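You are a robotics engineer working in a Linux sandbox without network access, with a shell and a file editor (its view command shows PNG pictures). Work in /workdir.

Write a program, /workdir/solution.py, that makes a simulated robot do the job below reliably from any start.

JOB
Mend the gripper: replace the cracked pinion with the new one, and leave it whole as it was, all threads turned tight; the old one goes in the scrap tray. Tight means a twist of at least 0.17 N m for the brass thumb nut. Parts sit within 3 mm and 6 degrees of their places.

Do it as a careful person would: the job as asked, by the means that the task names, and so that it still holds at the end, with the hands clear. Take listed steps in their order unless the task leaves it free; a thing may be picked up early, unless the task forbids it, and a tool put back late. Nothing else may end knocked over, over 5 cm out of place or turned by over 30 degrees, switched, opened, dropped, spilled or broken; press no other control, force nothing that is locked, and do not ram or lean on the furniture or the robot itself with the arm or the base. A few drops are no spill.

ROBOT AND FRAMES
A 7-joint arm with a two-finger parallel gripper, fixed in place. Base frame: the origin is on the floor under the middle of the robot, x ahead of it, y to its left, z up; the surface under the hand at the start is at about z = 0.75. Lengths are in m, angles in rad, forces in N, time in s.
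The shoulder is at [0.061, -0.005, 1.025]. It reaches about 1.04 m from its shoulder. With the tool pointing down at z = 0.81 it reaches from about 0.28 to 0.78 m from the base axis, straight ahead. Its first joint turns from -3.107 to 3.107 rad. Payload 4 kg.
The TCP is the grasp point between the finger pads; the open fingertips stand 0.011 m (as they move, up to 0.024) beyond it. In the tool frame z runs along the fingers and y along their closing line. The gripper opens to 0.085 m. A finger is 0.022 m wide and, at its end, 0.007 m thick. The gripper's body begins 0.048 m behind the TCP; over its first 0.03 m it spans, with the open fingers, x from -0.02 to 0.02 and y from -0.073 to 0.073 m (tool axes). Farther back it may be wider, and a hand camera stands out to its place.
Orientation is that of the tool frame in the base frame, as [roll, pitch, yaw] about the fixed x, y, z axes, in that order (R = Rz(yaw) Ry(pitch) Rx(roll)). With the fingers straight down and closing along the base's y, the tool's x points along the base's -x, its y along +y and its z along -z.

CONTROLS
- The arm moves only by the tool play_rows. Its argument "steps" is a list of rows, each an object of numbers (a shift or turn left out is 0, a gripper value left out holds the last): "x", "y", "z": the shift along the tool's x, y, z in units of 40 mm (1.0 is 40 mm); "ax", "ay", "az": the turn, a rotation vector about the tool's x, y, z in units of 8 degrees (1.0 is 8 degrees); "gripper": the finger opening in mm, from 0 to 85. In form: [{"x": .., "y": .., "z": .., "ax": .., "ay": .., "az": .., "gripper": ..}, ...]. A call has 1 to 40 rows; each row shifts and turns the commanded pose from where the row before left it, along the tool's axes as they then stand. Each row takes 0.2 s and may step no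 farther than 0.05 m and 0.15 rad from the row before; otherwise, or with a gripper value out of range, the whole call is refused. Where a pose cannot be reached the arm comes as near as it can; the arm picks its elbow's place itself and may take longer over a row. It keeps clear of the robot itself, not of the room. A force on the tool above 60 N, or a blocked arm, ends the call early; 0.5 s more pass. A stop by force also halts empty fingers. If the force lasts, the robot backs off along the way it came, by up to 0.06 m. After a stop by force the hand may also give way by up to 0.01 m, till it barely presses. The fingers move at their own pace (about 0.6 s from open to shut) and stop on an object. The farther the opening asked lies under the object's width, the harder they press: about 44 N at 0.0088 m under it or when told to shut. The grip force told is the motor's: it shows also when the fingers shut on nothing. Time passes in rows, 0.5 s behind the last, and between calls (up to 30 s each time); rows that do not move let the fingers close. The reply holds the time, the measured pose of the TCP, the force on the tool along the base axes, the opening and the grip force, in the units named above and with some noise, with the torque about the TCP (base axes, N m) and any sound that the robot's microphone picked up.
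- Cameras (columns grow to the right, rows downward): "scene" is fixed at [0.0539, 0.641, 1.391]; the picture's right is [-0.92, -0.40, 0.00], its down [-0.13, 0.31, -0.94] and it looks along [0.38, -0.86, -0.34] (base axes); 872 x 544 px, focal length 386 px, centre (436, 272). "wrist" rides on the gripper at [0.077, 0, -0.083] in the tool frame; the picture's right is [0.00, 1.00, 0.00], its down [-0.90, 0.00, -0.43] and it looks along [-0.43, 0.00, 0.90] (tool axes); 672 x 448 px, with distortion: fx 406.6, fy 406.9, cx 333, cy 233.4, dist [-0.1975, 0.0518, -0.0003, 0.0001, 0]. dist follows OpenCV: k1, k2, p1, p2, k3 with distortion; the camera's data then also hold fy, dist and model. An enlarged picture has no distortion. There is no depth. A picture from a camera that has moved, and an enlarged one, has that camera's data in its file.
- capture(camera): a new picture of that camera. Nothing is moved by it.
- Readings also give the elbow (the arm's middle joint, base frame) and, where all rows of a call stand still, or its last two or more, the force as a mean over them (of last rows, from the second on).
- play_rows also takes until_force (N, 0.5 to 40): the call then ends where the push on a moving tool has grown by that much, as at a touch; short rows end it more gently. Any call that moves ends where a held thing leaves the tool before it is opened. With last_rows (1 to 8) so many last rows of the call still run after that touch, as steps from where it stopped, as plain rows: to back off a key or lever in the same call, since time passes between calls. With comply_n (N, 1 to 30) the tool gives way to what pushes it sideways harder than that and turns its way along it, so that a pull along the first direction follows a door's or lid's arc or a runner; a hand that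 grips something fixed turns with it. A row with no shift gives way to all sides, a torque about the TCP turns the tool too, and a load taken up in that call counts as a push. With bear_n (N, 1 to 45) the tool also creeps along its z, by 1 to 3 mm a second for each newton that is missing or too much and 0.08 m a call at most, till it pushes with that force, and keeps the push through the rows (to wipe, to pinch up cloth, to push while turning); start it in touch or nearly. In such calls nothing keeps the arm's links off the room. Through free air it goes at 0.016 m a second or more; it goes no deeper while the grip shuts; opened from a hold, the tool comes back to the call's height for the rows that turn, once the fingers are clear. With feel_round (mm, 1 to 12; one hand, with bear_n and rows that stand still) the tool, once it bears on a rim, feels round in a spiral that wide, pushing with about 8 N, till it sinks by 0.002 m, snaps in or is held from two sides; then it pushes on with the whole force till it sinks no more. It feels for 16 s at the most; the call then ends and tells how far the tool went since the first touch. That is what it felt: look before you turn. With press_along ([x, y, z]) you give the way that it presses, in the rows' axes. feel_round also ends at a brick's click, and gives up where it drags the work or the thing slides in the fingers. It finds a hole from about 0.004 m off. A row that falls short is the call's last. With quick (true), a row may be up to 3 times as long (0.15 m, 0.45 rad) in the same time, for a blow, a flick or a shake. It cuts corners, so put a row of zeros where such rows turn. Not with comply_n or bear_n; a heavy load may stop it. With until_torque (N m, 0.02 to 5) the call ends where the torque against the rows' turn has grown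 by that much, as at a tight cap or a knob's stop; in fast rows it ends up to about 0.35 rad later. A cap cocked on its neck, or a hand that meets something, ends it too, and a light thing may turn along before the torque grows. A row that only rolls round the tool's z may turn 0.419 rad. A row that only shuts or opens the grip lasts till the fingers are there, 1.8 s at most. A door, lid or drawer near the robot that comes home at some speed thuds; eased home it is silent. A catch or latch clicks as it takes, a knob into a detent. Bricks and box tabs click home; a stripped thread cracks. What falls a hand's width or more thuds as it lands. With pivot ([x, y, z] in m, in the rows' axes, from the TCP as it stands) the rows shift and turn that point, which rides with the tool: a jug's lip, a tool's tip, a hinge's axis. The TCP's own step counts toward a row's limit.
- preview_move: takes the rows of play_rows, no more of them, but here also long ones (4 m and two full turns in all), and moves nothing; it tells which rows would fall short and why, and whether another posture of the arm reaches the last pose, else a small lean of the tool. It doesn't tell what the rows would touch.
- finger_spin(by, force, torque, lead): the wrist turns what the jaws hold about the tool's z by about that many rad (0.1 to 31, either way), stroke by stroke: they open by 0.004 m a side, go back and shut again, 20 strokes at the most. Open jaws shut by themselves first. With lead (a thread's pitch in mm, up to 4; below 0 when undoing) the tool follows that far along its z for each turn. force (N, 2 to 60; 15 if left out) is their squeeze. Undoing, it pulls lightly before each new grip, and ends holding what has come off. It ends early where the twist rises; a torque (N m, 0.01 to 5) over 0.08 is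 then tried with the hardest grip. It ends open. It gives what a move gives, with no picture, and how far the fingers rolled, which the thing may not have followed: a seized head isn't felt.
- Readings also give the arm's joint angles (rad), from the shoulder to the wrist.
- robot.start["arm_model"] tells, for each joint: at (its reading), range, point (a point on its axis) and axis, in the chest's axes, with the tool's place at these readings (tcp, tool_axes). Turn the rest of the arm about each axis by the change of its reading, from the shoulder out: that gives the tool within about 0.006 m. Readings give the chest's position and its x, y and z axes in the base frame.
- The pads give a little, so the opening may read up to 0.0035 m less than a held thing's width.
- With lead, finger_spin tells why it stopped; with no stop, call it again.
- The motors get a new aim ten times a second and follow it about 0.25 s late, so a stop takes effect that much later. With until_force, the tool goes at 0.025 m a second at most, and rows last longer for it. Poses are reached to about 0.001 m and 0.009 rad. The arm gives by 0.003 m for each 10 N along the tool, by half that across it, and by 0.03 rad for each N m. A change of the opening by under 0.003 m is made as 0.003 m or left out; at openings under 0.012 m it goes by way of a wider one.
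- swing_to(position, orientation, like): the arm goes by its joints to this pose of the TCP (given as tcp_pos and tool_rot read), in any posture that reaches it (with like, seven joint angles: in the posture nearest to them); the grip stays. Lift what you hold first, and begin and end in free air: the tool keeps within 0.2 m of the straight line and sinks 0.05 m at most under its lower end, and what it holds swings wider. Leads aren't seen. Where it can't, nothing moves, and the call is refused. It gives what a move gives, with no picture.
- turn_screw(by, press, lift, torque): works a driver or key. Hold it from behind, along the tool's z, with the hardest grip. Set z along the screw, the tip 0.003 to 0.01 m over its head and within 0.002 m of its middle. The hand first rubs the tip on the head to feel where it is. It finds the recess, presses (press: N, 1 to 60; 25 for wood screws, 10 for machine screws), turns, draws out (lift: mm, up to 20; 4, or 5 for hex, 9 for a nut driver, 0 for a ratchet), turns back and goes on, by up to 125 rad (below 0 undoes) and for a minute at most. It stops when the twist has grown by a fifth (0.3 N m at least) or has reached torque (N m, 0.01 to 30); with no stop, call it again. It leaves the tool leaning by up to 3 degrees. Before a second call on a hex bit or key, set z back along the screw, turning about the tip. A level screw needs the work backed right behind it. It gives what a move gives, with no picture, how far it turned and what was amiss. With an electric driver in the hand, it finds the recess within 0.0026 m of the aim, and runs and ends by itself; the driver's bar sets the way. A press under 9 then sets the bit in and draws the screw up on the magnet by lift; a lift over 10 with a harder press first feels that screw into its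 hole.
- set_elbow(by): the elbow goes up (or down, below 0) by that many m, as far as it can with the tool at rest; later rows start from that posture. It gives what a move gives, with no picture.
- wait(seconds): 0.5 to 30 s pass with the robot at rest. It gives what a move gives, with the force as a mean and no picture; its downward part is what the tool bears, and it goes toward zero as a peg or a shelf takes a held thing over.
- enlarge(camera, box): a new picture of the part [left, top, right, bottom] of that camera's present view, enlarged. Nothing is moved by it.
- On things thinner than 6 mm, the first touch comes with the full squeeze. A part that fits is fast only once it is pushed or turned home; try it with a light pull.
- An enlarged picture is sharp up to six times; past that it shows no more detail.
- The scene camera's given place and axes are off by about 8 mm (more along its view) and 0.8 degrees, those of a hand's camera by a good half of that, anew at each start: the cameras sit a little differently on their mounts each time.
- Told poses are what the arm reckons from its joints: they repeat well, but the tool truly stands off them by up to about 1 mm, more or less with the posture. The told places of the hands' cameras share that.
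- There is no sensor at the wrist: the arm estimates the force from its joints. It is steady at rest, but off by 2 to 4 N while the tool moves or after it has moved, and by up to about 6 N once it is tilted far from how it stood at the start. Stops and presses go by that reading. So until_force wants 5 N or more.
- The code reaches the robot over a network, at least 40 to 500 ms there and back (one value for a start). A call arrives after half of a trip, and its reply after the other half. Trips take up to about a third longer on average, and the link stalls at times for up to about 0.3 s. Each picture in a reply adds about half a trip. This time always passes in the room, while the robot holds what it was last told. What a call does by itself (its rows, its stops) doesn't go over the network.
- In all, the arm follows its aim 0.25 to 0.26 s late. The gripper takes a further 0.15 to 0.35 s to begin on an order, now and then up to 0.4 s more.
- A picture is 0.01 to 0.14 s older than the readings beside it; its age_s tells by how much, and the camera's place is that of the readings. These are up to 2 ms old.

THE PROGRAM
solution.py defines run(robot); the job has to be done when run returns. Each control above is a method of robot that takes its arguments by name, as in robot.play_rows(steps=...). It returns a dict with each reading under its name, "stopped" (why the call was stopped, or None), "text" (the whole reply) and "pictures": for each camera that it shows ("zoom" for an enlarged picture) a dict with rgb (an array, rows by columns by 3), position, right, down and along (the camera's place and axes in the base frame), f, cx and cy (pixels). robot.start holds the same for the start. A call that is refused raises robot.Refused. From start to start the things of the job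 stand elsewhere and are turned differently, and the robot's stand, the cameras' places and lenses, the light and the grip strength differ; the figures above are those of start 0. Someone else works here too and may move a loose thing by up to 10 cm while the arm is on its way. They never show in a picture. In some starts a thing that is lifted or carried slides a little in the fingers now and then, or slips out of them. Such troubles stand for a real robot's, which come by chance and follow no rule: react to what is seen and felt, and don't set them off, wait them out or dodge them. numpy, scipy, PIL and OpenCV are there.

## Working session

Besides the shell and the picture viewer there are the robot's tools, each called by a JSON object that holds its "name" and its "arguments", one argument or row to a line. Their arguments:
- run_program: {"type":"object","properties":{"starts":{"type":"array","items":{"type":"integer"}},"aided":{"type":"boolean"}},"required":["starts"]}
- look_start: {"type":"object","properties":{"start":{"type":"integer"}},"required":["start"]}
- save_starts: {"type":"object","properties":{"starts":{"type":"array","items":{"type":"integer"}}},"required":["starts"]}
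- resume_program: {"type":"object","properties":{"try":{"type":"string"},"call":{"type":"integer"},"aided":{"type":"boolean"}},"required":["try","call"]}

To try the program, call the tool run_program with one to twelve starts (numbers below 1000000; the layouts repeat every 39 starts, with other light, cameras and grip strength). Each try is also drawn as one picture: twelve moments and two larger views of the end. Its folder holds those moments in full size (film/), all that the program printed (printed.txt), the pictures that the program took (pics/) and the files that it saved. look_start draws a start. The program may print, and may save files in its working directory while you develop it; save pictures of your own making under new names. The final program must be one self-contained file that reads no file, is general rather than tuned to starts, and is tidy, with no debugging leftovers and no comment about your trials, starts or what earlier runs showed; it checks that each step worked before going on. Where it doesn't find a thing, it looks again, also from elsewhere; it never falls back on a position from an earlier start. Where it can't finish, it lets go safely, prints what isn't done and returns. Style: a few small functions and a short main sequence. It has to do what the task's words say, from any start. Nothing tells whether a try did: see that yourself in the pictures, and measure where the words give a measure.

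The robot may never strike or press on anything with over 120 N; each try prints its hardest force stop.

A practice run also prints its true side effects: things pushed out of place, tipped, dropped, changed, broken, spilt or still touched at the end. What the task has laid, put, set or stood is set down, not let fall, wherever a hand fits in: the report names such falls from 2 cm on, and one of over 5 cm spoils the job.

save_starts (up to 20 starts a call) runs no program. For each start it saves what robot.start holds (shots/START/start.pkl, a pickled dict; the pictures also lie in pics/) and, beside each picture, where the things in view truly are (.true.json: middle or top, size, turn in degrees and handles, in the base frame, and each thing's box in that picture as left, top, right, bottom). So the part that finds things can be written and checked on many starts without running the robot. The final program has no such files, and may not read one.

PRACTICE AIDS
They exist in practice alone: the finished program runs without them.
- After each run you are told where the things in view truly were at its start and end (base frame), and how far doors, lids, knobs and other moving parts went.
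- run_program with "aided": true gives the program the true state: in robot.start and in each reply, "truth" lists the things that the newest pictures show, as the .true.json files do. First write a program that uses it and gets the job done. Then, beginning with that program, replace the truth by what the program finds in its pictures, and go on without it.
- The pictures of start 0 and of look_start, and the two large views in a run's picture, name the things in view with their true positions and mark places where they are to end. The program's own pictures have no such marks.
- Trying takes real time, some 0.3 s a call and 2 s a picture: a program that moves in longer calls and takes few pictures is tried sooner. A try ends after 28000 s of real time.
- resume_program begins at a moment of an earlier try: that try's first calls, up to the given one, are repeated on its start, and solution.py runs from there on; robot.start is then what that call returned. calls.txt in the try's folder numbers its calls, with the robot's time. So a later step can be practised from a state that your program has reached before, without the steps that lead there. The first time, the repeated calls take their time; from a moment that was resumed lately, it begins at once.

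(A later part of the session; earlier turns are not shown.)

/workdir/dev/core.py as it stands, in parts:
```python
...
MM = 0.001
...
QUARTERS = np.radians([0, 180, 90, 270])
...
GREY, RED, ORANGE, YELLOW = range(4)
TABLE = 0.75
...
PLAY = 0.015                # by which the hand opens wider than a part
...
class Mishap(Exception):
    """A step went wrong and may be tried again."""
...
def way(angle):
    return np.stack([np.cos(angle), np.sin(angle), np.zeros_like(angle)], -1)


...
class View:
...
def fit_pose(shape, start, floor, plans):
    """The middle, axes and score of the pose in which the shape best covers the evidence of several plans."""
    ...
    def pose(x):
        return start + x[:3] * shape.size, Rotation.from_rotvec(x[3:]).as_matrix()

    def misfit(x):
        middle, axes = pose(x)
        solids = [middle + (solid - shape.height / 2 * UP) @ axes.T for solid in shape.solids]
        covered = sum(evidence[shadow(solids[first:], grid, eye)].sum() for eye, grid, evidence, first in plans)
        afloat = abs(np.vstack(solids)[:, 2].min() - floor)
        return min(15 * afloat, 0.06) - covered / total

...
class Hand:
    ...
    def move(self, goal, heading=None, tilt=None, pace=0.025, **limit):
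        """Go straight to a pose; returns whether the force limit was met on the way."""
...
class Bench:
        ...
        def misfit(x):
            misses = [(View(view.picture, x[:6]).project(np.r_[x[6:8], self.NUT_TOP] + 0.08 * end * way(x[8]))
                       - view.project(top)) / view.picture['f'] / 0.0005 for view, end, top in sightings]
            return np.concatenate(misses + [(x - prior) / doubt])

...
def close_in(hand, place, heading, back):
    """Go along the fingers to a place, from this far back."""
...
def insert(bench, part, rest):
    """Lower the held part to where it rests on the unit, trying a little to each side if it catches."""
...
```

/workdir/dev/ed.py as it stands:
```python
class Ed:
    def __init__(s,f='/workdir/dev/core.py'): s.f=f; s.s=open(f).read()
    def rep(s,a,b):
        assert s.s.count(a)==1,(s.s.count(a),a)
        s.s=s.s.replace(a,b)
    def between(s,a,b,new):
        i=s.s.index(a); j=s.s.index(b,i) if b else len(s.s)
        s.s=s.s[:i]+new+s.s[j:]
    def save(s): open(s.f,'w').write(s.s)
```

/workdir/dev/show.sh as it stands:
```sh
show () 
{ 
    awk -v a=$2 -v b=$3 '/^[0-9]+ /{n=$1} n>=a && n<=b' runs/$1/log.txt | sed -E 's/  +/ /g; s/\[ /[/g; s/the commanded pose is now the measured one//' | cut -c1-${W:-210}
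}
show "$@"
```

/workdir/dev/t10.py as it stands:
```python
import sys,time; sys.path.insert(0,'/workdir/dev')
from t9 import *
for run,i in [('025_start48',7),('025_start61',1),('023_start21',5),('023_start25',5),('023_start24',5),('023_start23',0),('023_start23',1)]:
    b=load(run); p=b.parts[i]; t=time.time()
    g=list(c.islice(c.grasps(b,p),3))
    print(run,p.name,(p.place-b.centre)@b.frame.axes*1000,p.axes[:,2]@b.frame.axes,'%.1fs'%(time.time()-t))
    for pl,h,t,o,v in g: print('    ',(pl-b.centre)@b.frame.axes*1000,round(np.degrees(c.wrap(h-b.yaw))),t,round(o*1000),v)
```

View /tmp/a.png

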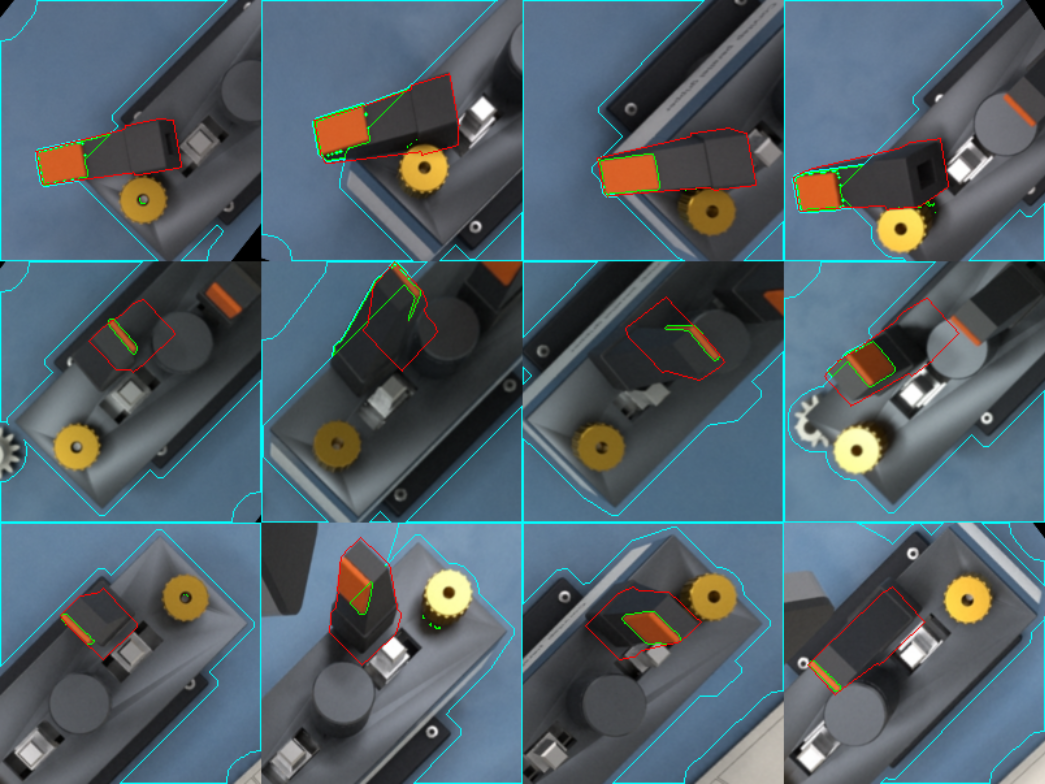

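```bash
cd /workdir; cat > /tmp/e.py <<'EOF'
import sys; sys.path.insert(0,'/workdir/dev')
from ed import Ed
e=Ed()
e.between("    guesses = [np.r_[0, 0, 0, turn] for turn in Rotation.create_group","\n\n# Moving",'''    def refined(x, spin, stride):
        x = np.r_[x[:3], (Rotation.from_rotvec(x[3:]) * Rotation.from_euler('z', spin)).as_rotvec()]
        return minimize(misfit, x, method='Nelder-Mead', options={'initial_simplex': x + stride * np.eye(7, 6), 'maxfev': 200}).x

    guesses = [np.r_[0, 0, 0, x, y, 0] * np.pi / 2 for x, y in ((0, 0), (2, 0), (1, 0), (-1, 0), (0, 1), (0, -1))]
    for stride, keep in (0.5, 4), (0.25, 2), (0.15, 1), (0.08, 1):
        guesses = sorted((refined(x, spin, stride) for x, spin in product(guesses, QUARTERS)), key=misfit)[:keep]
    return *pose(guesses[0]), -misfit(guesses[0])
''')
e.rep("""        middle, axes, score = fit_pose(shape, start, foot[2], plans)
        if score < 0.5 or np.linalg.norm(middle - start) > shape.size + 0.015 or middle[2] < TABLE:
""","""        middle, axes, score = fit_pose(shape, start, foot[2], plans)
        if score < (0.5 if np.linalg.norm(middle - start) < shape.size + 0.015 else 0.75) or middle[2] < TABLE:
""")
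e.rep("""        for (play, aside), (pose, place, width, firm) in product([(PLAY, 0), *product([PLAY / 2], (0, 4, -4, 8, -8))], grips):
            place, opening = place + aside * MM * way(pose[0]), width + play
""","""        for (play, aside), (pose, place, width, firm) in product([(PLAY, 0), *product([PLAY / 2], ASIDES)], grips):
            firm = firm and (abs(aside) < 0.01 or 0 < aside * (axis @ way(pose[0])) * shape.height / 2 > aside ** 2)
            place, opening = place + aside * way(pose[0]), width + play
""".replace("0 < aside *","aside *"))
e.rep("""GREY, RED,""","""ASIDES = np.array([0, 4, -4, 8, -8, 16, -16, 28, -28]) * MM
GREY, RED,""")
e.rep("""def close_in(hand, place, heading, back):""","""def close_in(hand, part, place, heading, back):""")
e.rep("""        hand.move(place - back * hand.axes[:, 2])
        raise Mishap('the hand met something on its way')""","""        hand.move(place - back * hand.axes[:, 2])
        part.lost = True
        raise Mishap(f'the hand met something on its way to the {part.name}')""")
e.rep("close_in(hand, place + part.place","close_in(hand, part, place + part.place")
e.save()
EOF
python3 /tmp/e.py; time python3 dev/t12.py all "035_*" | cut -c5-120; sed -i "s/for run,i in .*/for run,i in [('035_start2',0)]:/" dev/t10.py; python3 dev/t10.py;  W=130 dev/show.sh 035_start5 227 228;  W=130 dev/show.sh 035_start5 310 311
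```

```text
start1/ex127.pkl True 0.92 at [ 49.1 127.   12. ] tilt 95 got 93 err [0.2 0.1 0.2] foot z 0
start1/ex265.pkl True 0.87 at [-175.1  328.5   14. ] tilt 87 got 90 err [-0.4 -0.8  0.8] foot z 0
start1/ex301.pkl True 0.92 at [-42.2 119.2  14. ] tilt 87 got 89 err [ 0.2 -0.7  1.1] foot z 0
start1/ex386.pkl True 0.93 at [172.8 184.3  12. ] tilt 95 got 94 err [ 0. -2. -0.] foot z 0
start1/ex422.pkl True 0.90 at [103.5 130.5  12. ] tilt 95 got 94 err [0.3 0.1 0. ] foot z 0
start1/ex93.pkl True 0.93 at [-75.4 129.8  12. ] tilt 95 got 94 err [ 1.3 -0.5 -0. ] foot z 0
start11/ex118.pkl True 0.84 at [ 49.9 126.   14. ] tilt 87 got 89 err [-0.3  0.4  0.7] foot z 0
start11/ex179.pkl True 0.72 at [ 41.3  25.6 109. ] tilt 0 got 4 err [ 0.5 -1.6  1.1] foot z 74
start11/ex84.pkl True 0.84 at [-129.1   49.2   14. ] tilt 87 got 90 err [-0.1 -0.4  1.1] foot z 0
start2/ex100.pkl True 0.83 at [-77.   29.7  83. ] tilt 107 got 106 err [ 0.8 -0.3 -1.9] foot z 0
start2/ex115.pkl False 0.10 at [-77.   29.7  83. ] tilt 107 got 85 err [  66.8  -10.1 -293.9] foot z 74
start2/ex130.pkl True 0.83 at [-77.   29.7  83. ] tilt 107 got 107 err [ 1.  -0.8 -1.1] foot z 0
start2/ex148.pkl True 0.79 at [-77.   29.7  83. ] tilt 107 got 105 err [ 0.5 -0.8 -1.6] foot z 35
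start4/ex104.pkl True 0.79 at [-35.1  22.9 109. ] tilt 0 got 8 err [1.9 2.5 1.8] foot z 74
start5/ex116.pkl True 0.82 at [116.  180.5  12. ] tilt 95 got 99 err [-1.   0.9  1.7] foot z 0
start5/ex152.pkl True 0.87 at [-44.5 157.   12. ] tilt 95 got 94 err [-2.1  0.7  0. ] foot z 0
start5/ex212.pkl True 0.83 at [ 28.4 101.2  14. ] tilt 87 got 88 err [-0.9  0.2  1.3] foot z 0
start5/ex245.pkl True 0.87 at [ 29.1 106.2  14. ] tilt 87 got 89 err [-1.   0.7  0.8] foot z 0
start5/ex298.pkl True 0.85 at [-117.9  110.2   12. ] tilt 95 got 95 err [-2.  -0.8  0.3] foot z 0
start5/ex329.pkl True 0.90 at [-109.5  123.    12. ] tilt 95 got 94 err [-2.5  0.9 -0. ] foot z 0
start5/ex412.pkl True 0.79 at [113.9 168.5  14. ] tilt 87 got 90 err [-1.3  0.1  0.6] foot z 0
start8/ex186.pkl True 0.81 at [227.5 217.3  12. ] tilt 95 got 94 err [-1.4  0.9  0.7] foot z 0
start8/ex318.pkl True 0.83 at [-52.5 288.   12. ] tilt 95 got 95 err [0.3 0.3 0.4] foot z 0
035_start2 finger [-48.8  10.3  88.7] [-0.8  0.6 -0.2] 0.8s
     [-89.6  45.   97.4] 135 1 42 False
     [-88.3  43.8  99.3] 135 0.85 42 False
     [-86.9  42.3 101.3] 135 0.7 42 False
227 play 2 t 419.4 [561.1 -169.9 779.2] e [-0.2 -0.6 -0.2] [-0. 1. 4.] F [-0.7 -1. -0.4] op 61.1 0 q [0.3 -1.4] 
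228 play g0 t 421.3 [561.7 -169.9 779.7] e [0.5 -0.3 0.4] [-1. -6. -5.] F [-0.6 -0.6 -1.1] op 25.9 34 q [0.4 -1.4] 
!! pick Mishap the finger was not gripped
!! take_off Mishap the finger was not gripped
310 play 2 t 577.8 [450.2 -256. 778.6] e [-0.1 -0.2 0. ] [1. 1. -5.] F [1.5 1.1 0.3] op 75.9 0 q [0.2 -1.8] 
311 play g0 t 579.2 [450.2 -256.2 778.9] e [-0.1 -0.3 0.3] [1. 1. -4.] F [-0.1 1.3 0.5] op 25.9 35 q [0.2 -1.8] 
!! pick Mishap the finger was not gripped
!! take_off Mishap the finger was not gripped
real	2m51.279s
user	2m38.309s
sys	0m0.503s
```

```bash
cd /workdir && wc -l dev/core.py && sed -n 1,420p dev/core.py
```

```text
1073 dev/core.py
"""Mend the gripper on the bench: take it apart, swap the cracked pinion for the new one, rebuild it.

The gripper under repair is called the unit; the robot's own gripper is the hand. Lengths are in
metres, except in the drawings of the parts, which are in millimetres.
"""
from contextlib import suppress
from itertools import combinations, islice, product

import cv2
import numpy as np
from scipy.optimize import least_squares, minimize
from scipy.spatial.transform import Rotation

MM = 0.001
UP = np.array([0., 0., 1.])
QUARTERS = np.radians([0, 180, 90, 270])
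TILTS = 0, 0.12, -0.12, 0.25, -0.25, 0.4, -0.4, 0.55, -0.55, 0.7, 0.85, 1
ASIDES = np.array([0, 4, -4, 8, -8, 16, -16, 28, -28]) * MM
GREY, RED, ORANGE, YELLOW = range(4)
TABLE = 0.75

SHOULDER = np.array([0.06, 0., 1.025])
REACH = 0.72                # from the shoulder to the wrist
WRIST = 0.3095              # from the wrist to the TCP
TIPS = 0.0244               # from the TCP to the tips of the nearly shut fingers
PLAY = 0.015                # by which the hand opens wider than a part
CAMERA = np.array([0.0769, 0., -0.083])
CAMERA_TILT = 0.4442
CAMERA_AXES = Rotation.from_euler('zy', (np.pi / 2, -CAMERA_TILT)).as_matrix()


class Mishap(Exception):
    """A step went wrong and may be tried again."""


class Stuck(Exception):
    """The job cannot go on."""


# Geometry

def way(angle):
    return np.stack([np.cos(angle), np.sin(angle), np.zeros_like(angle)], -1)


def about_z(angle):
    return Rotation.from_euler('z', angle).as_matrix()


def wrap(angle, period=2 * np.pi):
    return (angle + period / 2) % period - period / 2 if period else 0.


def level(point, z):
    return np.array([point[0], point[1], z])


def apart(a, b):
    return np.linalg.norm((a - b)[..., :2], axis=-1)


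def bearing(point):
    return np.arctan2(point[1] - SHOULDER[1], point[0] - SHOULDER[0])


def lattice(centre, cells, step):
    ticks = np.arange(-cells, cells + 1) * step
    return centre + np.stack(np.meshgrid(ticks, ticks, 0), -1)[:, :, 0]


def within(points, centre, axes, half):
    """Which points lie in the box, or over the oblong, with this centre, axes and half size."""
    return (abs((points - centre) @ axes)[..., :len(half)] <= half).all(-1)


def depth(mask):
    """How many cells deep each cell lies inside the mask."""
    return cv2.distanceTransform(mask.astype(np.uint8), cv2.DIST_L2, 5)


def blobs(mask, grid, least, most):
    """The middles of the mask's patches that have between least and most cells."""
    _, labels, stats, _ = cv2.connectedComponentsWithStats(mask.astype(np.uint8))
    return [grid[labels == k].mean(0) for k, area in enumerate(stats[:, cv2.CC_STAT_AREA]) if k and least < area < most]


def cast(points, eye):
    """The points of the table that lie behind these, as seen from the eye."""
    return eye + (points - eye) * (eye[2] - TABLE) / np.maximum(eye[2] - points[..., 2:], 0.01)


def shadow(solids, grid, eye=1000 * UP, margin=0.):
    """The cells of a lattice on the table that convex solids hide from the eye."""
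    mask, step = np.zeros(grid.shape[:2], np.uint8), grid[0, 1, 0] - grid[0, 0, 0]
    for solid in solids:
        corners = (cast(solid, eye) - grid[0, 0])[:, :2] / step
        cv2.fillConvexPoly(mask, cv2.convexHull((16 * corners).astype(np.int32)), 1, shift=4)
    return depth(mask == 0) * step <= margin if margin else mask > 0


def facing(heading, tilt):
    """Axes of the tool pointing down; the camera looks towards the heading, and tilt raises it."""
    return Rotation.from_euler('yz', (np.pi + tilt, heading)).as_matrix()


def heading_of(axes):
    return np.arctan2(-axes[0, 1], axes[1, 1])


def in_reach(place, axes, slack=0.):
    return np.linalg.norm(place - WRIST * axes[:, 2] - SHOULDER) < REACH + slack


def leaning(place, axes):
    """These tool axes, leant outwards as far as it takes to reach the place."""
    lean = Rotation.from_rotvec(0.01 * way(bearing(place) - np.pi / 2)).as_matrix()
    for _ in range(120):
        if in_reach(place, axes):
            break
        axes = lean @ axes
    return axes


# Drawings of the parts: level outlines, measured from the middle of the part's foot

def ring(radius, z, x=0):
    return (radius * way(np.linspace(0, 2 * np.pi, 61)) + (x, 0, z)) * MM


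def oblong(back, front, half, z):
    return np.array([(back, half, z), (front, half, z), (front, -half, z), (back, -half, z), (back, half, z)]) * MM


def teeth(z):
    flank = np.array([(11.2, -1.55, z), (14.2, -1.55, z), (17, -0.6, z)]) * MM
    tooth = np.vstack([flank, flank[::-1] * (1, -1, 1)])
    return np.vstack([tooth @ about_z(k * np.pi / 6).T for k in range(12)])


def prism(outline, height):
    return np.vstack([outline, outline + height * MM * UP])


def trace(outline):
    """Evenly spaced points of an outline, and its direction at each of them."""
    sides = np.diff(outline, axis=0)
    run = np.r_[0, np.cumsum(np.linalg.norm(sides, axis=1))]
    marks = np.arange(0.1 * MM, run[-1], 0.2 * MM)
    points = np.column_stack([np.interp(marks, run, column) for column in outline.T])
    return points, np.arctan2(sides[:, 1], sides[:, 0])[np.searchsorted(run, marks) - 1]


class Shape:
    """How a kind of part is built, how it looks and how it is gripped.

    solids are its convex pieces, the bulkiest first; face runs over a surface that has the named colour;
    the part looks the same after a turn by period; it is width wide at the height pinch.
    """

    def __init__(self, solids, outlines, face, colour, period=0., width=0, pinch=0):
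        edges, slopes = zip(*map(trace, outlines))
        face = trace(face)[0]
        self.points = np.vstack([*edges, face])
        self.weights = np.vstack([way(2 * slope) / len(slope) / len(slopes) for slope in slopes]
                                 + [np.tile(-0.4 * UP / len(face), (len(face), 1))])
        corners = np.vstack([*solids, self.points])
        self.half, self.height, self.radius = abs(corners[:, :2]).max(0), corners[:, 2].max(), apart(corners, 0).max()
        self.size = np.hypot(self.radius, self.height / 2)
        self.solids, self.colour, self.period, self.width, self.pinch = solids, colour, period, width * MM, pinch * MM


GEAR = [prism(ring(15.5, 0), 10), prism(ring(8.5, 10), 12)], [ring(8, 22), ring(4.3, 22), *[teeth(10)] * 4], ring(7, 22)
OLD_PINION = Shape(*GEAR, YELLOW, np.pi / 6, width=17, pinch=17)
NEW_PINION = Shape(*GEAR, GREY, np.pi / 6, width=17, pinch=17)
BUSH = Shape([prism(ring(9, 0), 12)], [ring(8.55, 12), ring(5.1, 12)], ring(6.8, 12), YELLOW, width=18, pinch=6.5)
NUT = Shape([prism(ring(12.2, 4), 11.2), prism(ring(6.5, 0), 4)],
            [ring(11.7, 15.2), ring(3.3, 15.2)], ring(7.5, 15.2), YELLOW, width=24.4, pinch=8)
UPTURNED_NUT = Shape(NUT.solids, [ring(11.7, 11.2), ring(6.5, 15.2)], ring(9, 11.2), YELLOW)
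COVER = Shape([prism(oblong(-96, 96, 35, 0), 5), prism(ring(16.4, 5), 25)],
              [*[oblong(-96, 96, 35, 5)] * 4, oblong(22.5, 55.5, 7.7, 5), oblong(-55.5, -22.5, 7.7, 5), ring(15.3, 30)],
              ring(10, 30), GREY, np.pi, width=32.8, pinch=14)
FINGER = Shape([prism(oblong(-13, 13, 13, 0), 19), np.vstack([oblong(-12, 12, 11.5, 19), oblong(2, 12, 9.2, 70)]),
                prism(oblong(12, 14.8, 8.9, 44), 26)],
               [oblong(2, 12, 9.2, 70), oblong(12, 14.8, 8.9, 44)[1:3], oblong(-13, 13, 13, 19)],
               oblong(13, 14, 7, 70), ORANGE, 2 * np.pi, width=26, pinch=8)
POST = Shape([prism(oblong(-5.5, 5.5, 5.5, 0), 13)], [oblong(-4.35, 4.35, 4.35, 13)], ring(2, 13), GREY, np.pi / 2)
RIM = oblong(-54, 54, 41.5, 26)
TRAY = Shape([prism(oblong(-54, 54, 41.5, 0), 4), *[prism(np.vstack([RIM[k:k + 2], RIM[k:k + 2] * (0.93, 0.9, 1)]), -26) for k in range(4)]],
             [RIM], oblong(-44, 44, 32, 26), RED, np.pi)
FRAME = Shape([prism(oblong(-96, 96, 35, 28), 41), prism(oblong(-60, 60, 35, 0), 28), prism(oblong(-60, 60, 50, 0), 10),
               *[prism(ring(5, 69, x), 22) for x in (-80, -38, 0, 38, 80)]], [oblong(-96, 96, 35, 69)], ring(30, 69), GREY)


class Part:
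    """A thing: its pose as last seen, its seat on the unit, and its spot on the table meanwhile."""

    def __init__(self, name, shape, seat, yaw=0.):
        self.name, self.shape, self.seat, self.seat_yaw = name, shape, seat, yaw
        self.spot, self.lost, self.misses = None, False, 0
        self.stand(seat, yaw)

    @property
    def yaw(self):
        return heading_of(self.axes)

    @property
    def upright(self):
        return self.axes[2, 2] > 0.98

    def stand(self, place, yaw):
        self.place, self.axes = place, about_z(yaw)

    def seated(self, slack=0.01):
        return self.upright and np.linalg.norm(self.place - self.seat) < slack

    def heights(self):
        return np.vstack(solids_of([self]))[:, 2]

    def grip(self, heading):
        """The point where pads at this heading take the part, and its width there."""
        if self.axes[2, 2] > 0.7:
            return self.place + self.shape.pinch * self.axes[:, 2], self.shape.width
        bulk, across = boxes_of([self])[0][0], way(heading + np.pi / 2)
        extent = (np.vstack(solids_of([self])) - bulk) @ across
        return bulk + (extent.min() + extent.max()) / 2 * across, np.ptp(extent)


def solids_of(parts):
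    return [part.place + solid @ part.axes.T for part in parts for solid in part.shape.solids]


def boxes_of(parts):
    return [(part.place + part.axes @ (solid.min(0) + solid.max(0)) / 2, part.axes, np.ptp(solid, axis=0) / 2)
            for part in parts for solid in part.shape.solids]


# Seeing

def hue(rgb):
    """RED, ORANGE or YELLOW for warm colours, GREY for all others."""
    red, green, blue = np.moveaxis(rgb, -1, 0)
    return (red > 1.3 * blue + 3) * (RED + np.digitize((green - blue) / np.maximum(red - blue, 1), (0.19, 0.45)))


def is_table(rgb):
    blueness = np.log((rgb[..., 2] + 2) / (rgb[..., 0] + 2))
    blue = (blueness > 0.2) & (rgb[..., 2] > 45)
    return blue & (abs(blueness - np.median(blueness[blue])) < 0.17) if blue.any() else blue


class View:
    """A picture and its camera; mount is the shift and turn of the camera from its told pose."""

    def __init__(self, picture, mount):
        told = np.column_stack([picture[key] for key in ('right', 'down', 'along')])
        self.picture = picture
        self.eye = picture['position'] + told @ mount[:3]
        self.axes = told @ Rotation.from_rotvec(mount[3:]).as_matrix()

    def project(self, points):
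        picture = self.picture
        seen = (points - self.eye) @ self.axes
        flat = np.clip(seen[..., :2] / np.maximum(seen[..., 2:], MM), -3, 3)
        square = (flat ** 2).sum(-1, keepdims=True)
        k1, k2 = picture.get('dist', (0, 0))[:2]
        flat = flat * (1 + k1 * square + k2 * square ** 2)
        return flat * (picture['f'], picture.get('fy', picture['f'])) + (picture['cx'], picture['cy'])

    def grain(self, point):
        """The size of a pixel at this point."""
        return np.linalg.norm(point - self.eye) / self.picture['f']

    def colours(self, grid, blur=0.8):
        """The colours seen at a grid of points; black outside the picture."""
        rgb = cv2.GaussianBlur(self.picture['rgb'].astype(np.float32), (0, 0), blur)
        return cv2.remap(rgb, self.project(grid).astype(np.float32), None, cv2.INTER_LINEAR)

    def features(self, centre, cells, step, colour):
        """On a level lattice: the edge direction as a doubled angle, and where the colour is wrong."""
        plan = self.colours(lattice(centre, cells, step), max(0.7, 0.5 * step / self.grain(centre)))
        dx, dy = (cv2.Scharr(np.sqrt(plan + 10), -1, k, 1 - k) / 32 for k in (1, 0))
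        xx, yy, xy = (dx * dx).mean(2), (dy * dy).mean(2), (dx * dy).mean(2)
        power = xx + yy + 0.05 * np.sqrt(xx + yy) + 1e-9
        wrong = (hue(plan) != colour) & (plan[..., 0] < 235)
        shown = cv2.erode(plan.max(2), np.ones((9, 9)))[..., None] > 0
        return cv2.GaussianBlur(shown * np.dstack([(yy - xx) / power, -2 * xy / power, wrong]).astype(np.float32), (0, 0), 1)

    def votes(self, shape, centre, yaws, cells, step):
        """How well the shape fits at each yaw and lattice point, 1 at best."""
        votes = np.zeros((len(yaws), 2 * cells + 1, 2 * cells + 1))
        rim = int(shape.radius / step) + 4
        for height in np.unique(shape.points[:, 2]):
            features = self.features(centre + height * UP, cells + rim, step, shape.colour)
            layer = shape.points[:, 2] == height
            for vote, yaw in zip(votes, yaws):
                x, y, _ = np.rint(about_z(yaw) @ shape.points[layer].T / step).astype(int) + rim
                stencil = np.zeros((2 * rim + 1, 2 * rim + 1, 3), np.float32)
                np.add.at(stencil, (y, x), shape.weights[layer] @ about_z(2 * yaw).T)
                vote += cv2.matchTemplate(features, stencil, cv2.TM_CCORR)
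        return votes

    def match(self, shape, place, yaw, span, swing=np.pi, allowed=None):
        """The place, yaw and score of the best fit within span and swing, found from coarse to fine."""
        finest = max(self.grain(place), shape.radius / 250, 0.15 * MM)
        step = max(finest, min(shape.radius / 16, span / 8, 3 * MM))
        while True:
            cells, notch = int(np.ceil(span / step)), 1.5 * step / shape.radius
            turns = np.ceil(min(swing, shape.period / 2) / notch)
            yaws, grid = yaw + np.arange(-turns, turns + 1) * notch, lattice(place, cells, step)
            votes = self.votes(shape, place, yaws, cells, step)
            if allowed:
                votes[:, ~allowed(grid)] = -1
            turn, row, column = np.unravel_index(votes.argmax(), votes.shape)
            place, yaw = grid[row, column], yaws[turn]
            if step == finest:
                peak = np.maximum(votes[turn] - votes.max() + 0.08, 0) * (apart(grid, place) < 4 * step)
                return level(np.tensordot(peak, grid) / peak.sum(), place[2]), yaw, votes.max()
            span, swing, step = 4 * step, min(swing, 2 * notch), max(finest, step / 3)


def fit_pose(shape, start, floor, plans):
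    """The middle, axes and score of the pose in which the shape best covers the evidence of several plans."""
    total = sum(evidence.clip(0).sum() for _, _, evidence, _ in plans) + 1

    def pose(x):
        return start + x[:3] * shape.size, Rotation.from_rotvec(x[3:]).as_matrix()

    def misfit(x):
        middle, axes = pose(x)
        solids = [middle + (solid - shape.height / 2 * UP) @ axes.T for solid in shape.solids]
        covered = sum(evidence[shadow(solids[first:], grid, eye)].sum() for eye, grid, evidence, first in plans)
        afloat = abs(np.vstack(solids)[:, 2].min() - floor)
        return min(15 * afloat, 0.06) - covered / total

    def refined(x, spin, stride):
        x = np.r_[x[:3], (Rotation.from_rotvec(x[3:]) * Rotation.from_euler('z', spin)).as_rotvec()]
        return minimize(misfit, x, method='Nelder-Mead', options={'initial_simplex': x + stride * np.eye(7, 6), 'maxfev': 200}).x

    guesses = [np.r_[0, 0, 0, x, y, 0] * np.pi / 2 for x, y in ((0, 0), (2, 0), (1, 0), (-1, 0), (0, 1), (0, -1))]
    for stride, keep in (0.5, 4), (0.25, 2), (0.15, 1), (0.08, 1):
        guesses = sorted((refined(x, spin, stride) for x, spin in product(guesses, QUARTERS)), key=misfit)[:keep]
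    return *pose(guesses[0]), -misfit(guesses[0])


# Moving

class Hand:
    """The robot's tool and its camera. Places are in the frame of the camera's pictures."""

    def __init__(self, robot):
        self.robot, self.reply = robot, robot.start
        self.mount = np.zeros(6)
        self.bias = np.zeros(3)     # the told TCP less the TCP that the pictures imply
        self.load = None
        self.hold, self.hold_axes, self.width, self.straight = np.zeros(3), np.eye(3), 0., False
        self.aim, self.axes, self.tilt = np.zeros(3), np.eye(3), 0.
        self.rebase()

    @property
    def place(self):
        return self.reply['tcp_pos'] - self.bias

    @property
    def halted(self):
        return bool(self.reply['stopped']) or 'out of reach' in self.reply['text']

    def solids(self):
        points = hand_outline(self.reply['opening'])
        return [self.place + points[(points[:, 1] * side > 0) & (points[:, 2] > -0.05)] @ self.axes.T for side in (-1, 1)]

    def rebase(self, share=1.):
        """Draw the pose that the next rows start from towards the measured one."""
        lag = Rotation.from_euler('xyz', self.reply['tool_rot']) * Rotation.from_matrix(self.axes.T)
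        self.aim = self.aim + share * (self.reply['tcp_pos'] - self.aim)
        self.axes = Rotation.from_rotvec(share ** 2 * lag.as_rotvec()).as_matrix() @ self.axes
        if share == 1:
            self.heading = heading_of(self.axes)

    def rows_to(self, goal, heading, tilt, pace):
        """Rows along the straight line to a pose, rolling the way that the last joint allows."""
        start, swing = self.aim, wrap(bearing(goal) - bearing(self.aim))
        joint = self.reply['joint angles'][6]
        roll = wrap(joint + heading - self.heading - swing) - joint + swing
        count = int(max(np.linalg.norm(goal - start) / pace, np.hypot(roll, tilt - self.tilt) / 0.11)) + 1
        for share in np.linspace(0, 1, count + 1):
            aim = start + share * (goal - start)
            axes = leaning(aim, facing(self.heading + share * roll, self.tilt + share * (tilt - self.tilt)))
            turn = Rotation.from_matrix(self.axes.T @ axes).as_rotvec()
            parts = int(np.linalg.norm(turn) / 0.14) + 1
            shift, turn = (aim - self.aim) / parts, turn / parts
            for _ in range(parts):
                yield dict(zip(('x', 'y', 'z', 'ax', 'ay', 'az'), np.r_[shift @ self.axes / 0.04, np.degrees(turn) / 8].tolist()))
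                self.aim, self.axes = self.aim + shift, self.axes @ Rotation.from_rotvec(turn).as_matrix()
        self.heading, self.tilt = heading, tilt

    def move(self, goal, heading=None, tilt=None, pace=0.025, **limit):
        """Go straight to a pose; returns whether the force limit was met on the way."""
        heading, tilt = self.heading if heading is None else heading, self.tilt if tilt is None else tilt
        rows = list(self.rows_to(goal + self.bias, heading, tilt, pace))
        for first in range(0, len(rows), 40):
            self.reply = self.robot.play_rows(steps=rows[first:first + 40], **limit)
            if self.halted:
                self.aim[2] = self.reply['tcp_pos'][2]
                break
        if self.load and self.reply['opening'] < self.width - 2 * MM:
            raise self.slip()
        if not limit and (self.halted or np.linalg.norm(self.place - goal) > 0.01):
            self.rebase()
            raise Mishap('the arm was held up')
        self.rebase(0.5 if abs(self.reply['contact_force'][2]) < 5 else 0)
        return self.halted

    def slip(self):
        """The mishap that the fingers have closed further: the load has slid, or it is gone."""
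        self.grip(0)
        self.rebase()
        part, self.width, self.straight = self.load, self.reply['opening'], False
        if self.width < 4 * MM:
            self.load, part.place, part.lost = None, level(self.place, TABLE), True
        return Mishap(f'the {part.name} slipped')
```

```bash
cd /workdir && sed -n 420,760p dev/core.py
```

```text
        return Mishap(f'the {part.name} slipped')

    def settle(self, goal, heading=None):
        """Go to a place and make up for what the arm falls short of it."""
        for _ in range(4):
            self.move(goal, heading, pace=0.01)
            if apart(self.place, goal) < 0.45 * MM and abs(self.place[2] - goal[2]) < 0.8 * MM:
                break

    def lower(self, goal, force):
        """Go down slowly to a touch; returns how far above the goal it came."""
        self.move(goal - 8 * MM * UP, pace=2.5 * MM, until_force=force)
        return self.place[2] - goal[2]

    def grip(self, opening):
        self.reply = self.robot.play_rows(steps=[{'gripper': float(min(opening / MM, 85))}])

    def twirl(self, strokes, sense):
        """Turn a nut down (sense 1) or up (-1) by half turns, following its thread; ends open."""
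        rows = [{'gripper': 0}, *[{'az': sense * 180 / 64}] * 8,
                {'gripper': 33}, {'z': sense * 0.5 / 40}, *[{'az': -sense * 180 / 64}] * 8]
        for _ in range(strokes):
            self.reply = self.robot.play_rows(steps=rows)
            self.aim = self.aim - sense * 0.5 * MM * UP
            if self.halted:
                self.rebase()
                raise Mishap('the hand was held up at the thumb nut')

    def spin(self, by, torque):
        """Turn the nut between the fingers down; returns whether it has taken this twist."""
        self.reply = self.robot.finger_spin(by=by, force=30, torque=torque, lead=1)
        self.rebase()
        return 'twist' in (self.reply['stopped'] or '')

    def unwind(self):
        """Swing to a pose high over the table, with the elbow up and the wrist in the middle of its range."""
        side = bearing(self.place)
        self.reply = self.robot.swing_to(
            position=level(SHOULDER + 0.45 * way(side), TABLE + 0.42).tolist(), like=[side, 0.3, 0, 1.3, 0, 1.1, 0],
            orientation=Rotation.from_matrix(facing(side + np.pi, CAMERA_TILT)).as_euler('xyz').tolist())
        self.tilt = CAMERA_TILT
        self.rebase()

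    def raise_elbow(self):
        """The elbow sinks to one side as the hand moves about."""
        if abs(self.reply['joint angles'][2]) > 0.65:
            self.reply = self.robot.set_elbow(by=0.3)

    def look(self, point=None, radius=0.):
        """A picture from the hand's camera, enlarged round the point where one is given."""
        whole = self.robot.start['pictures']['wrist']
        rows, columns = whole['rgb'].shape[:2]
        right, down, along = (self.axes @ CAMERA_AXES).T
        guess = View(dict(whole, position=self.place + self.axes @ CAMERA, right=right, down=down, along=along), self.mount)
        half = rows if point is None else max(radius / guess.grain(point), rows / 12)
        if half < 0.45 * rows:
            half = half * np.array([columns / rows, 1])
            middle = np.clip(guess.project(point), half, (columns, rows) - half)
            box = np.r_[middle - half, middle + half].round().tolist()
            picture = self.robot.enlarge(camera='wrist', box=box)['pictures']['zoom']
        else:
            picture = self.robot.capture(camera='wrist')['pictures']['wrist']
        told = View(picture, np.zeros(6))
        self.bias = self.reply['tcp_pos'] - (told.eye - told.axes @ CAMERA_AXES.T @ CAMERA)
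        return View(picture, self.mount)


def hand_outline(opening):
    """Points on the fingers, their links, the hand's body and its camera (tool axes)."""
    side, z = opening / 2, np.r_[TIPS:-0.11:-5 * MM, -0.12:-0.3:-0.02]
    depths = -0.11, -0.07, -0.05, -0.022, -0.008, 0.012, TIPS
    across = np.interp(z, depths, (0.045, 0.045, 0.02, 0.02, 0.014, 0.012, 0.011))
    outer = np.interp(z, depths, (0.045, 0.073, 0.073, side + 0.032, side + 0.016, side + 0.014, side + 0.007))
    inner = np.interp(z, depths, (0, 0, 0, side, side, side, side))
    lines = [np.column_stack([x * across, sign * y, z])
             for x, sign, y in product(np.linspace(-1, 1, 5), (-1, 1), np.linspace(inner, outer, 4))]
    return np.vstack([*lines, lattice(0, 4, 1 / 4).reshape(-1, 3) * (0.03, 0.04, 0) + CAMERA + 0.018 * UP])


# The bench

class Bench:
    """What is known of the unit, the table round it and the loose things, and the looks that tell it."""

    CELL, CELLS = 2 * MM, 300
    NUT_TOP = TABLE + 0.0892
    SURE = 0.25

    def __init__(self, hand):
        self.hand = hand
        self.parts, self.fingers = [], []

    def at(self, along, across, z):
        """A point along the unit, across it towards the robot, and over the table."""
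        return level(self.centre, TABLE + z) + about_z(self.yaw) @ (along, across, 0)

    def travel(self, goal, heading, tilt=0.):
        """Go up, across and down to a pose, clear of the unit."""
        hand = self.hand
        low = self.fingers and all(finger.place[2] < TABLE + 0.01 for finger in self.fingers) and hand.load not in self.fingers
        cruise = TABLE + (0.145 if low else 0.188)
        if hand.place[2] < cruise - 3 * MM:
            hand.move(level(hand.aim - hand.bias, cruise))
        hand.move(level(goal, max(cruise, goal[2])), heading, tilt)
        if not tilt and hand.reply['joint angles'][5] < 0:    # a steep tilt has flipped the wrist over
            hand.move(level(goal, TABLE + 0.35))
            hand.unwind()
            hand.move(level(goal, max(cruise, goal[2])), heading, tilt)
        hand.raise_elbow()
        if goal[2] < cruise:
            hand.move(goal)

    def look_from(self, point, distance, turn=np.pi):
        """Aim the camera at a point, past open fingers: aslant from a side, or as steeply as keeps the arm unfolded."""
        heading, tilt = bearing(point) + turn, (turn == np.pi) * np.interp(apart(point, SHOULDER), (0.3, 0.6), (0, CAMERA_TILT))
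        self.travel(point - facing(heading, tilt) @ (CAMERA + distance * CAMERA_AXES[:, 2]), heading, tilt)
        self.hand.grip(0.085)

    def look_down(self, point, distance=0.4):
        self.look_from(level(point, TABLE), distance)
        return self.hand.look()

    def find_unit(self):
        """Look down on the table, from its middle outwards, for two thumb nuts the right distance apart."""
        hand = self.hand
        grid = lattice(level(SHOULDER, TABLE), 80, 0.01)
        table = grid[is_table(View(hand.robot.start['pictures']['scene'], np.zeros(6)).colours(grid))]
        middle = bearing(table.mean(0) if len(table) else hand.place)
        hand.unwind()
        for distance, aside in product((0.55, 0.4), (0, 0.3, -0.3, 0.6, -0.6, 0.9, -0.9)):
            view = self.look_down(SHOULDER + distance * way(middle + aside), 0.46)
            grid = lattice(level(view.eye, self.NUT_TOP), 200, 2 * MM)
            for a, b in combinations(blobs(hue(view.colours(grid)) == YELLOW, grid, 50, 250), 2):
                if abs(apart(a, b) - 0.16) < 0.012:
                    self.centre, self.yaw = (a + b) / 2, np.arctan2(b[1] - a[1], b[0] - a[0])
                    self.yaw += np.pi * (wrap(self.yaw - bearing(self.centre)) < 0)
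                    if self.calibrate():
                        return
        raise Stuck('the gripper to be mended was not found')

    def calibrate(self):
        """Sight both nuts from several poses; fit the unit's pose and the camera's mount to that."""
        hand, sightings = self.hand, []
        prior = np.r_[np.zeros(6), self.centre[:2], self.yaw]
        doubt = np.r_[[0.005] * 3, [0.008] * 3, 0.02, 0.02, 0.1]

        def misfit(x):
            misses = [(View(view.picture, x[:6]).project(np.r_[x[6:8], self.NUT_TOP] + 0.08 * end * way(x[8]))
                       - view.project(top)) / view.picture['f'] / 0.0005 for view, end, top in sightings]
            return np.concatenate(misses + [(x - prior) / doubt])

        def sight(end):
            foot = self.at(0.08 * end, 0, self.NUT_TOP - TABLE - NUT.height)
            span = 0.015 if len(sightings) < 3 else 0.008
            view = hand.look(foot + NUT.height * UP, NUT.radius + span)
            foot, _, score = view.match(NUT, foot, 0, span)
            if score > self.SURE:
                sightings.append((view, end, foot + NUT.height * UP))
                fit = least_squares(misfit, prior, x_scale=doubt).x
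                hand.mount, self.centre, self.yaw = fit[:6], level(fit[6:8], TABLE), fit[8]
            return score > self.SURE

        self.look_down(self.centre)
        if not (sight(-1) and sight(1)):
            return False
        hand.grip(0.04)
        for end, turn in (-1, 1), (-1, 0), (1, 0), (1, 1):
            self.travel(self.at(0.08 * end, 0, 0.19), self.yaw + turn * np.pi)
            if sight(end) and in_reach(self.at(0.08 * end, 0, 0.12), facing(0, 0)):
                hand.move(self.at(0.08 * end, 0, 0.135), until_force=10)
                sight(end)
        return len(sightings) >= 5

    def lookouts(self):
        return [self.at(along, across, 0) for along, across in
                [(0, -0.04), (-0.25, -0.04), (-0.25, 0.2), (0, 0.2), (0.25, 0.2), (0.25, -0.04)]]

    def survey(self):
        """Find the unit, map the bare table round it, and find the new pinion and the tray."""
        self.find_unit()
        self.grid = lattice(self.at(0, 0, 0), self.CELLS, self.CELL)
        self.bare = np.any([is_table(self.look_down(point).colours(self.grid)) for point in self.lookouts()], 0)
        self.fingers = [Part('finger', FINGER, self.at(-0.038, 0, 0.076), self.yaw),
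                        Part('finger', FINGER, self.at(0.038, 0, 0.076), self.yaw + np.pi)]
        self.nuts = [Part('thumb nut', NUT, self.at(along, 0, 0.074)) for along in (0.08, -0.08)]
        self.cover = Part('cover', COVER, self.at(0, 0, 0.069), self.yaw)
        self.bush = Part('bush', BUSH, self.at(0, 0, 0.081))
        self.old = Part('cracked pinion', OLD_PINION, self.at(0, 0, 0.059), self.yaw)
        self.new = Part('new pinion', NEW_PINION, self.old.seat, self.yaw)
        self.tray = Part('scrap tray', TRAY, self.old.seat)
        self.frame = Part('frame', FRAME, self.centre, self.yaw)
        self.parts = [*self.fingers, *self.nuts, self.cover, self.bush, self.old, self.new, self.tray, self.frame]
        self.search(self.tray)
        self.search(self.new)
        self.bare |= shadow(solids_of(self.parts), self.grid, margin=0.012)
        self.bare |= within(self.grid, self.centre, self.frame.axes, (0.115, 0.065))

    def others(self, *parts):
        return [part for part in self.parts if part not in parts]

    def cell(self, points):
        index = np.rint((points - self.grid[0, 0])[..., :2] / self.CELL).astype(int).clip(0, 2 * self.CELLS)
        return index[..., 1], index[..., 0]

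    def evidence(self, view, part, grid):
        """What a fresh picture shows on a lattice on the table: a stray thing (1), none (-1), or it cannot tell (0)."""
        rgb, others, unknown = view.colours(grid), self.others(part), depth(~self.bare) > 4
        solids, colour = solids_of([*others, Part('seat', part.shape, part.seat, part.seat_yaw)]), part.shape.colour
        known = shadow([solid for solid in solids if max(solid[:, 2]) > TABLE + 5 * MM], grid, view.eye, 4 * MM)
        hidden = np.any([unknown[self.cell(grid + share * (view.eye - grid))] for share in np.arange(0, 0.7, 0.1)], 0)
        hidden |= shadow(self.hand.solids(), grid, view.eye) | ~rgb.any(2)
        clear = self.bare[self.cell(grid)] & ~known & (depth(~hidden) * apart(grid[0, 0], grid[0, 1]) > 0.016)
        alike = shadow(solids_of(other for other in others if other.shape.colour == colour), grid, view.eye, 2 * MM)
        return np.where(clear, np.where(is_table(rgb) | (hue(rgb) == RED), -1, 1),
                        (hue(rgb) == colour) & known & ~alike & (colour != GREY))

    def sight(self, part, swing=np.pi):
        """Look closely where the part should stand; if it is there, note its pose."""
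        shape = part.shape
        view = self.hand.look(part.place + 0.7 * shape.height * UP, max(shape.radius, 0.5 * shape.height) + 8 * MM)
        place, yaw, score = view.match(shape, part.place, part.yaw, 5 * MM, swing)
        seen = score > self.SURE * (0.6 if part is self.old and part.seated() else 1)
        if seen:
            part.stand(place, yaw)
        if seen and shape is NUT and not part.seated():
            place, _, upturned = view.match(UPTURNED_NUT, place, 0, 5 * MM)
            if upturned > max(0.85 * score, 0.45):
                part.place, part.axes = place + shape.height * UP, np.diag([1., -1, -1])
        return seen

    def search(self, part):
        """Look for a part that stands on the table: where it was last seen, then all round the unit."""
        def allowed(points):
            taken = [apart(points, other.place) < 0.012 for other in self.others(part) if other.shape is part.shape]
            return (inland[self.cell(points)] < part.shape.radius + 0.02) & ~np.any(taken, 0)

        for point in [part.place] + self.lookouts():
            view = self.look_down(point)
            self.bare |= is_table(view.colours(self.grid))
            inland = depth(~self.bare) * self.CELL
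            place, yaw, score = view.match(part.shape, level(point, TABLE), part.yaw, 0.2, allowed=allowed)
            if score > 0.6 * self.SURE:
                part.stand(*view.match(part.shape, place, yaw, 2 * part.shape.radius, allowed=allowed)[:2])
                if self.sight(part):
                    return
        self.locate(part)

    def locate(self, part):
        """Look for a part that may lie any way up, as a stray thing in the pictures."""
        area, points = (part.shape.size / self.CELL) ** 2, [part.place] + self.lookouts()
        for point in points:
            view = self.look_down(point)
            strays = blobs(depth(self.evidence(view, part, self.grid) > 0) > 1, self.grid, 0.1 * area, 5 * area)
            for stray in sorted(strays, key=lambda stray: apart(stray, point))[:2]:
                if apart(stray, SHOULDER) < 0.9 and self.examine(part, self.landing(part, view.eye, stray)):
                    return
            if point is points[0] and self.on_unit(part):
                return
        raise Stuck(f'the {part.name} was not found')

    def on_unit(self, part):
        """Whether the part has fallen back on its seat, or near it."""
        part.stand(part.seat, part.seat_yaw)
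        self.look_from(part.seat, 0.33)
        return self.sight(part) or self.examine(part, self.landing(part, part.seat + 0.03 * UP, level(part.seat, TABLE)))

    def landing(self, part, start, end):
        """Where a line first meets something that the part could lie on."""
        line = np.linspace(start, end, 800)
        inside = [within(line, centre, axes, half) for centre, axes, half in boxes_of(self.others(part)) if min(half[:2]) > 0.02]
        return [*line[np.any(inside, 0)], end][0]

    def examine(self, part, foot):
        """Look from four sides at what lies at this point; if the part fits that, note its pose."""
        shape, start, plans = part.shape, foot + 0.01 * UP, []
        doubt = -0.4 if shape.colour == YELLOW and foot[2] > TABLE + 0.05 else -0.1
        for turn in np.pi, 1.9, 0.5, -1.9:
            self.look_from(start, 0.41, turn)
            view = self.hand.look(start, 1.5 * shape.size + 0.035)
            grid = lattice(cast(start, view.eye), 100, (shape.size + 0.012) / 60)
            evidence = self.evidence(view, part, grid)
            plans.append((view.eye, grid, np.where(evidence, evidence, doubt), 0))
            if shape is FINGER:     # its last solid is the orange pad
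                plans.append((view.eye, grid, 2 * (evidence > 0) * (hue(view.colours(grid)) == ORANGE), -1))
        middle, axes, score = fit_pose(shape, start, foot[2], plans)
        if score < (0.5 if np.linalg.norm(middle - start) < shape.size + 0.015 else 0.75) or middle[2] < TABLE:
            return False
        place, floor = middle - shape.height / 2 * UP, self.landing(part, middle, level(middle, TABLE))
        yaw = part.yaw + wrap(heading_of(axes) - part.yaw, shape.period)
        if within(place, part.seat, np.eye(3), (4 * MM, 4 * MM, 0.016)):
            part.stand(part.seat, yaw)
        elif shape.radius * apart(axes[:, 2], 0) < 5 * MM and (axes[2, 2] > 0 or shape in (NUT, BUSH)):
            part.stand(floor if abs(place[2] - floor[2]) < 6 * MM else place, yaw)
        else:
            part.place, part.axes = middle - shape.height / 2 * axes[:, 2], axes @ about_z(yaw - heading_of(axes))
        return True

    def obstacles(self, *but):
        """Boxes round the known things, and a height map of the unknown ones, taken to rise steeply."""
        return boxes_of(self.others(*but)), np.where(self.bare, 0, 0.03 + 1.9 * self.CELL * depth(~self.bare))

    def fits(self, obstacles, place, heading, tilt, opening):
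        """Whether the hand can come down, and then along its fingers, to this pose."""
        (boxes, heights), axes = obstacles, facing(heading, tilt)
        cramped = apart(place - (WRIST + 0.085) * axes[:, 2], SHOULDER) < 0.26 or axes[:, 2] @ way(bearing(place)) < -0.45
        if cramped or not in_reach(place, axes, 9 * MM) or abs(wrap(heading - bearing(place))) < 0.4:
            return False
        path = [place - back * axes[:, 2] + up * UP for back, up in ((0, 0), (0.02, 0), (0.04, 0), (0.04, 0.03))]
        points = np.array(path)[:, None] + hand_outline(opening) @ axes.T
        low = points[points[..., 2] < TABLE + 0.15]
        return (np.all(points[..., 2] > TABLE + heights[self.cell(points)])
                and not any(within(low, centre, turn, half + (2 * MM, 2 * MM, 0)).any() for centre, turn, half in boxes[::-1]))

    def room_for(self, part, choices=([],)):
        """A roomy spot near the part's seat, and the first choice of hand poses (heading, tilt) that all fit there."""
        obstacles, half = self.obstacles(), part.shape.half
        room = self.CELL * depth(self.bare & ~shadow(solids_of(self.parts), self.grid))
        spots, stretch = self.grid[::5, ::5].reshape(-1, 3), (half[0] - half[1]) * way(self.yaw)
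        roomy = np.min([room[self.cell(spots + k * stretch)] for k in (-1, 0, 1)], 0) - half[1]
        behind = (spots - self.centre) @ way(self.yaw - np.pi / 2) > 0.02
        cost = apart(spots, part.seat) + 0.1 * behind + (roomy < 0.057)
        usable = (roomy > 0.035) & (abs(apart(spots, SHOULDER) - 0.52) < 0.16)
        for spot, poses in product(spots[usable][np.argsort(cost[usable])], choices):
            if all(self.fits(obstacles, spot + 0.028 * UP, *pose, 0.06) for pose in [*poses, (self.yaw, 0), (self.yaw + np.pi, 0)]):
                return spot, poses
        raise Stuck(f'there is no room on the table for the {part.name}')

    def reserve(self, part):
        """Choose a spot for the part, and see that the table is still bare there."""
        while True:
            part.spot, _ = self.room_for(part)
            view = self.look_down(part.spot - 0.04 * way(bearing(part.spot)))
            strays = (depth(self.evidence(view, part, self.grid) > 0) > 2) & within(
                self.grid, part.spot, self.frame.axes, part.shape.half + 0.025)
            if not strays.any():
                return
            self.bare &= ~strays


# Handling
```

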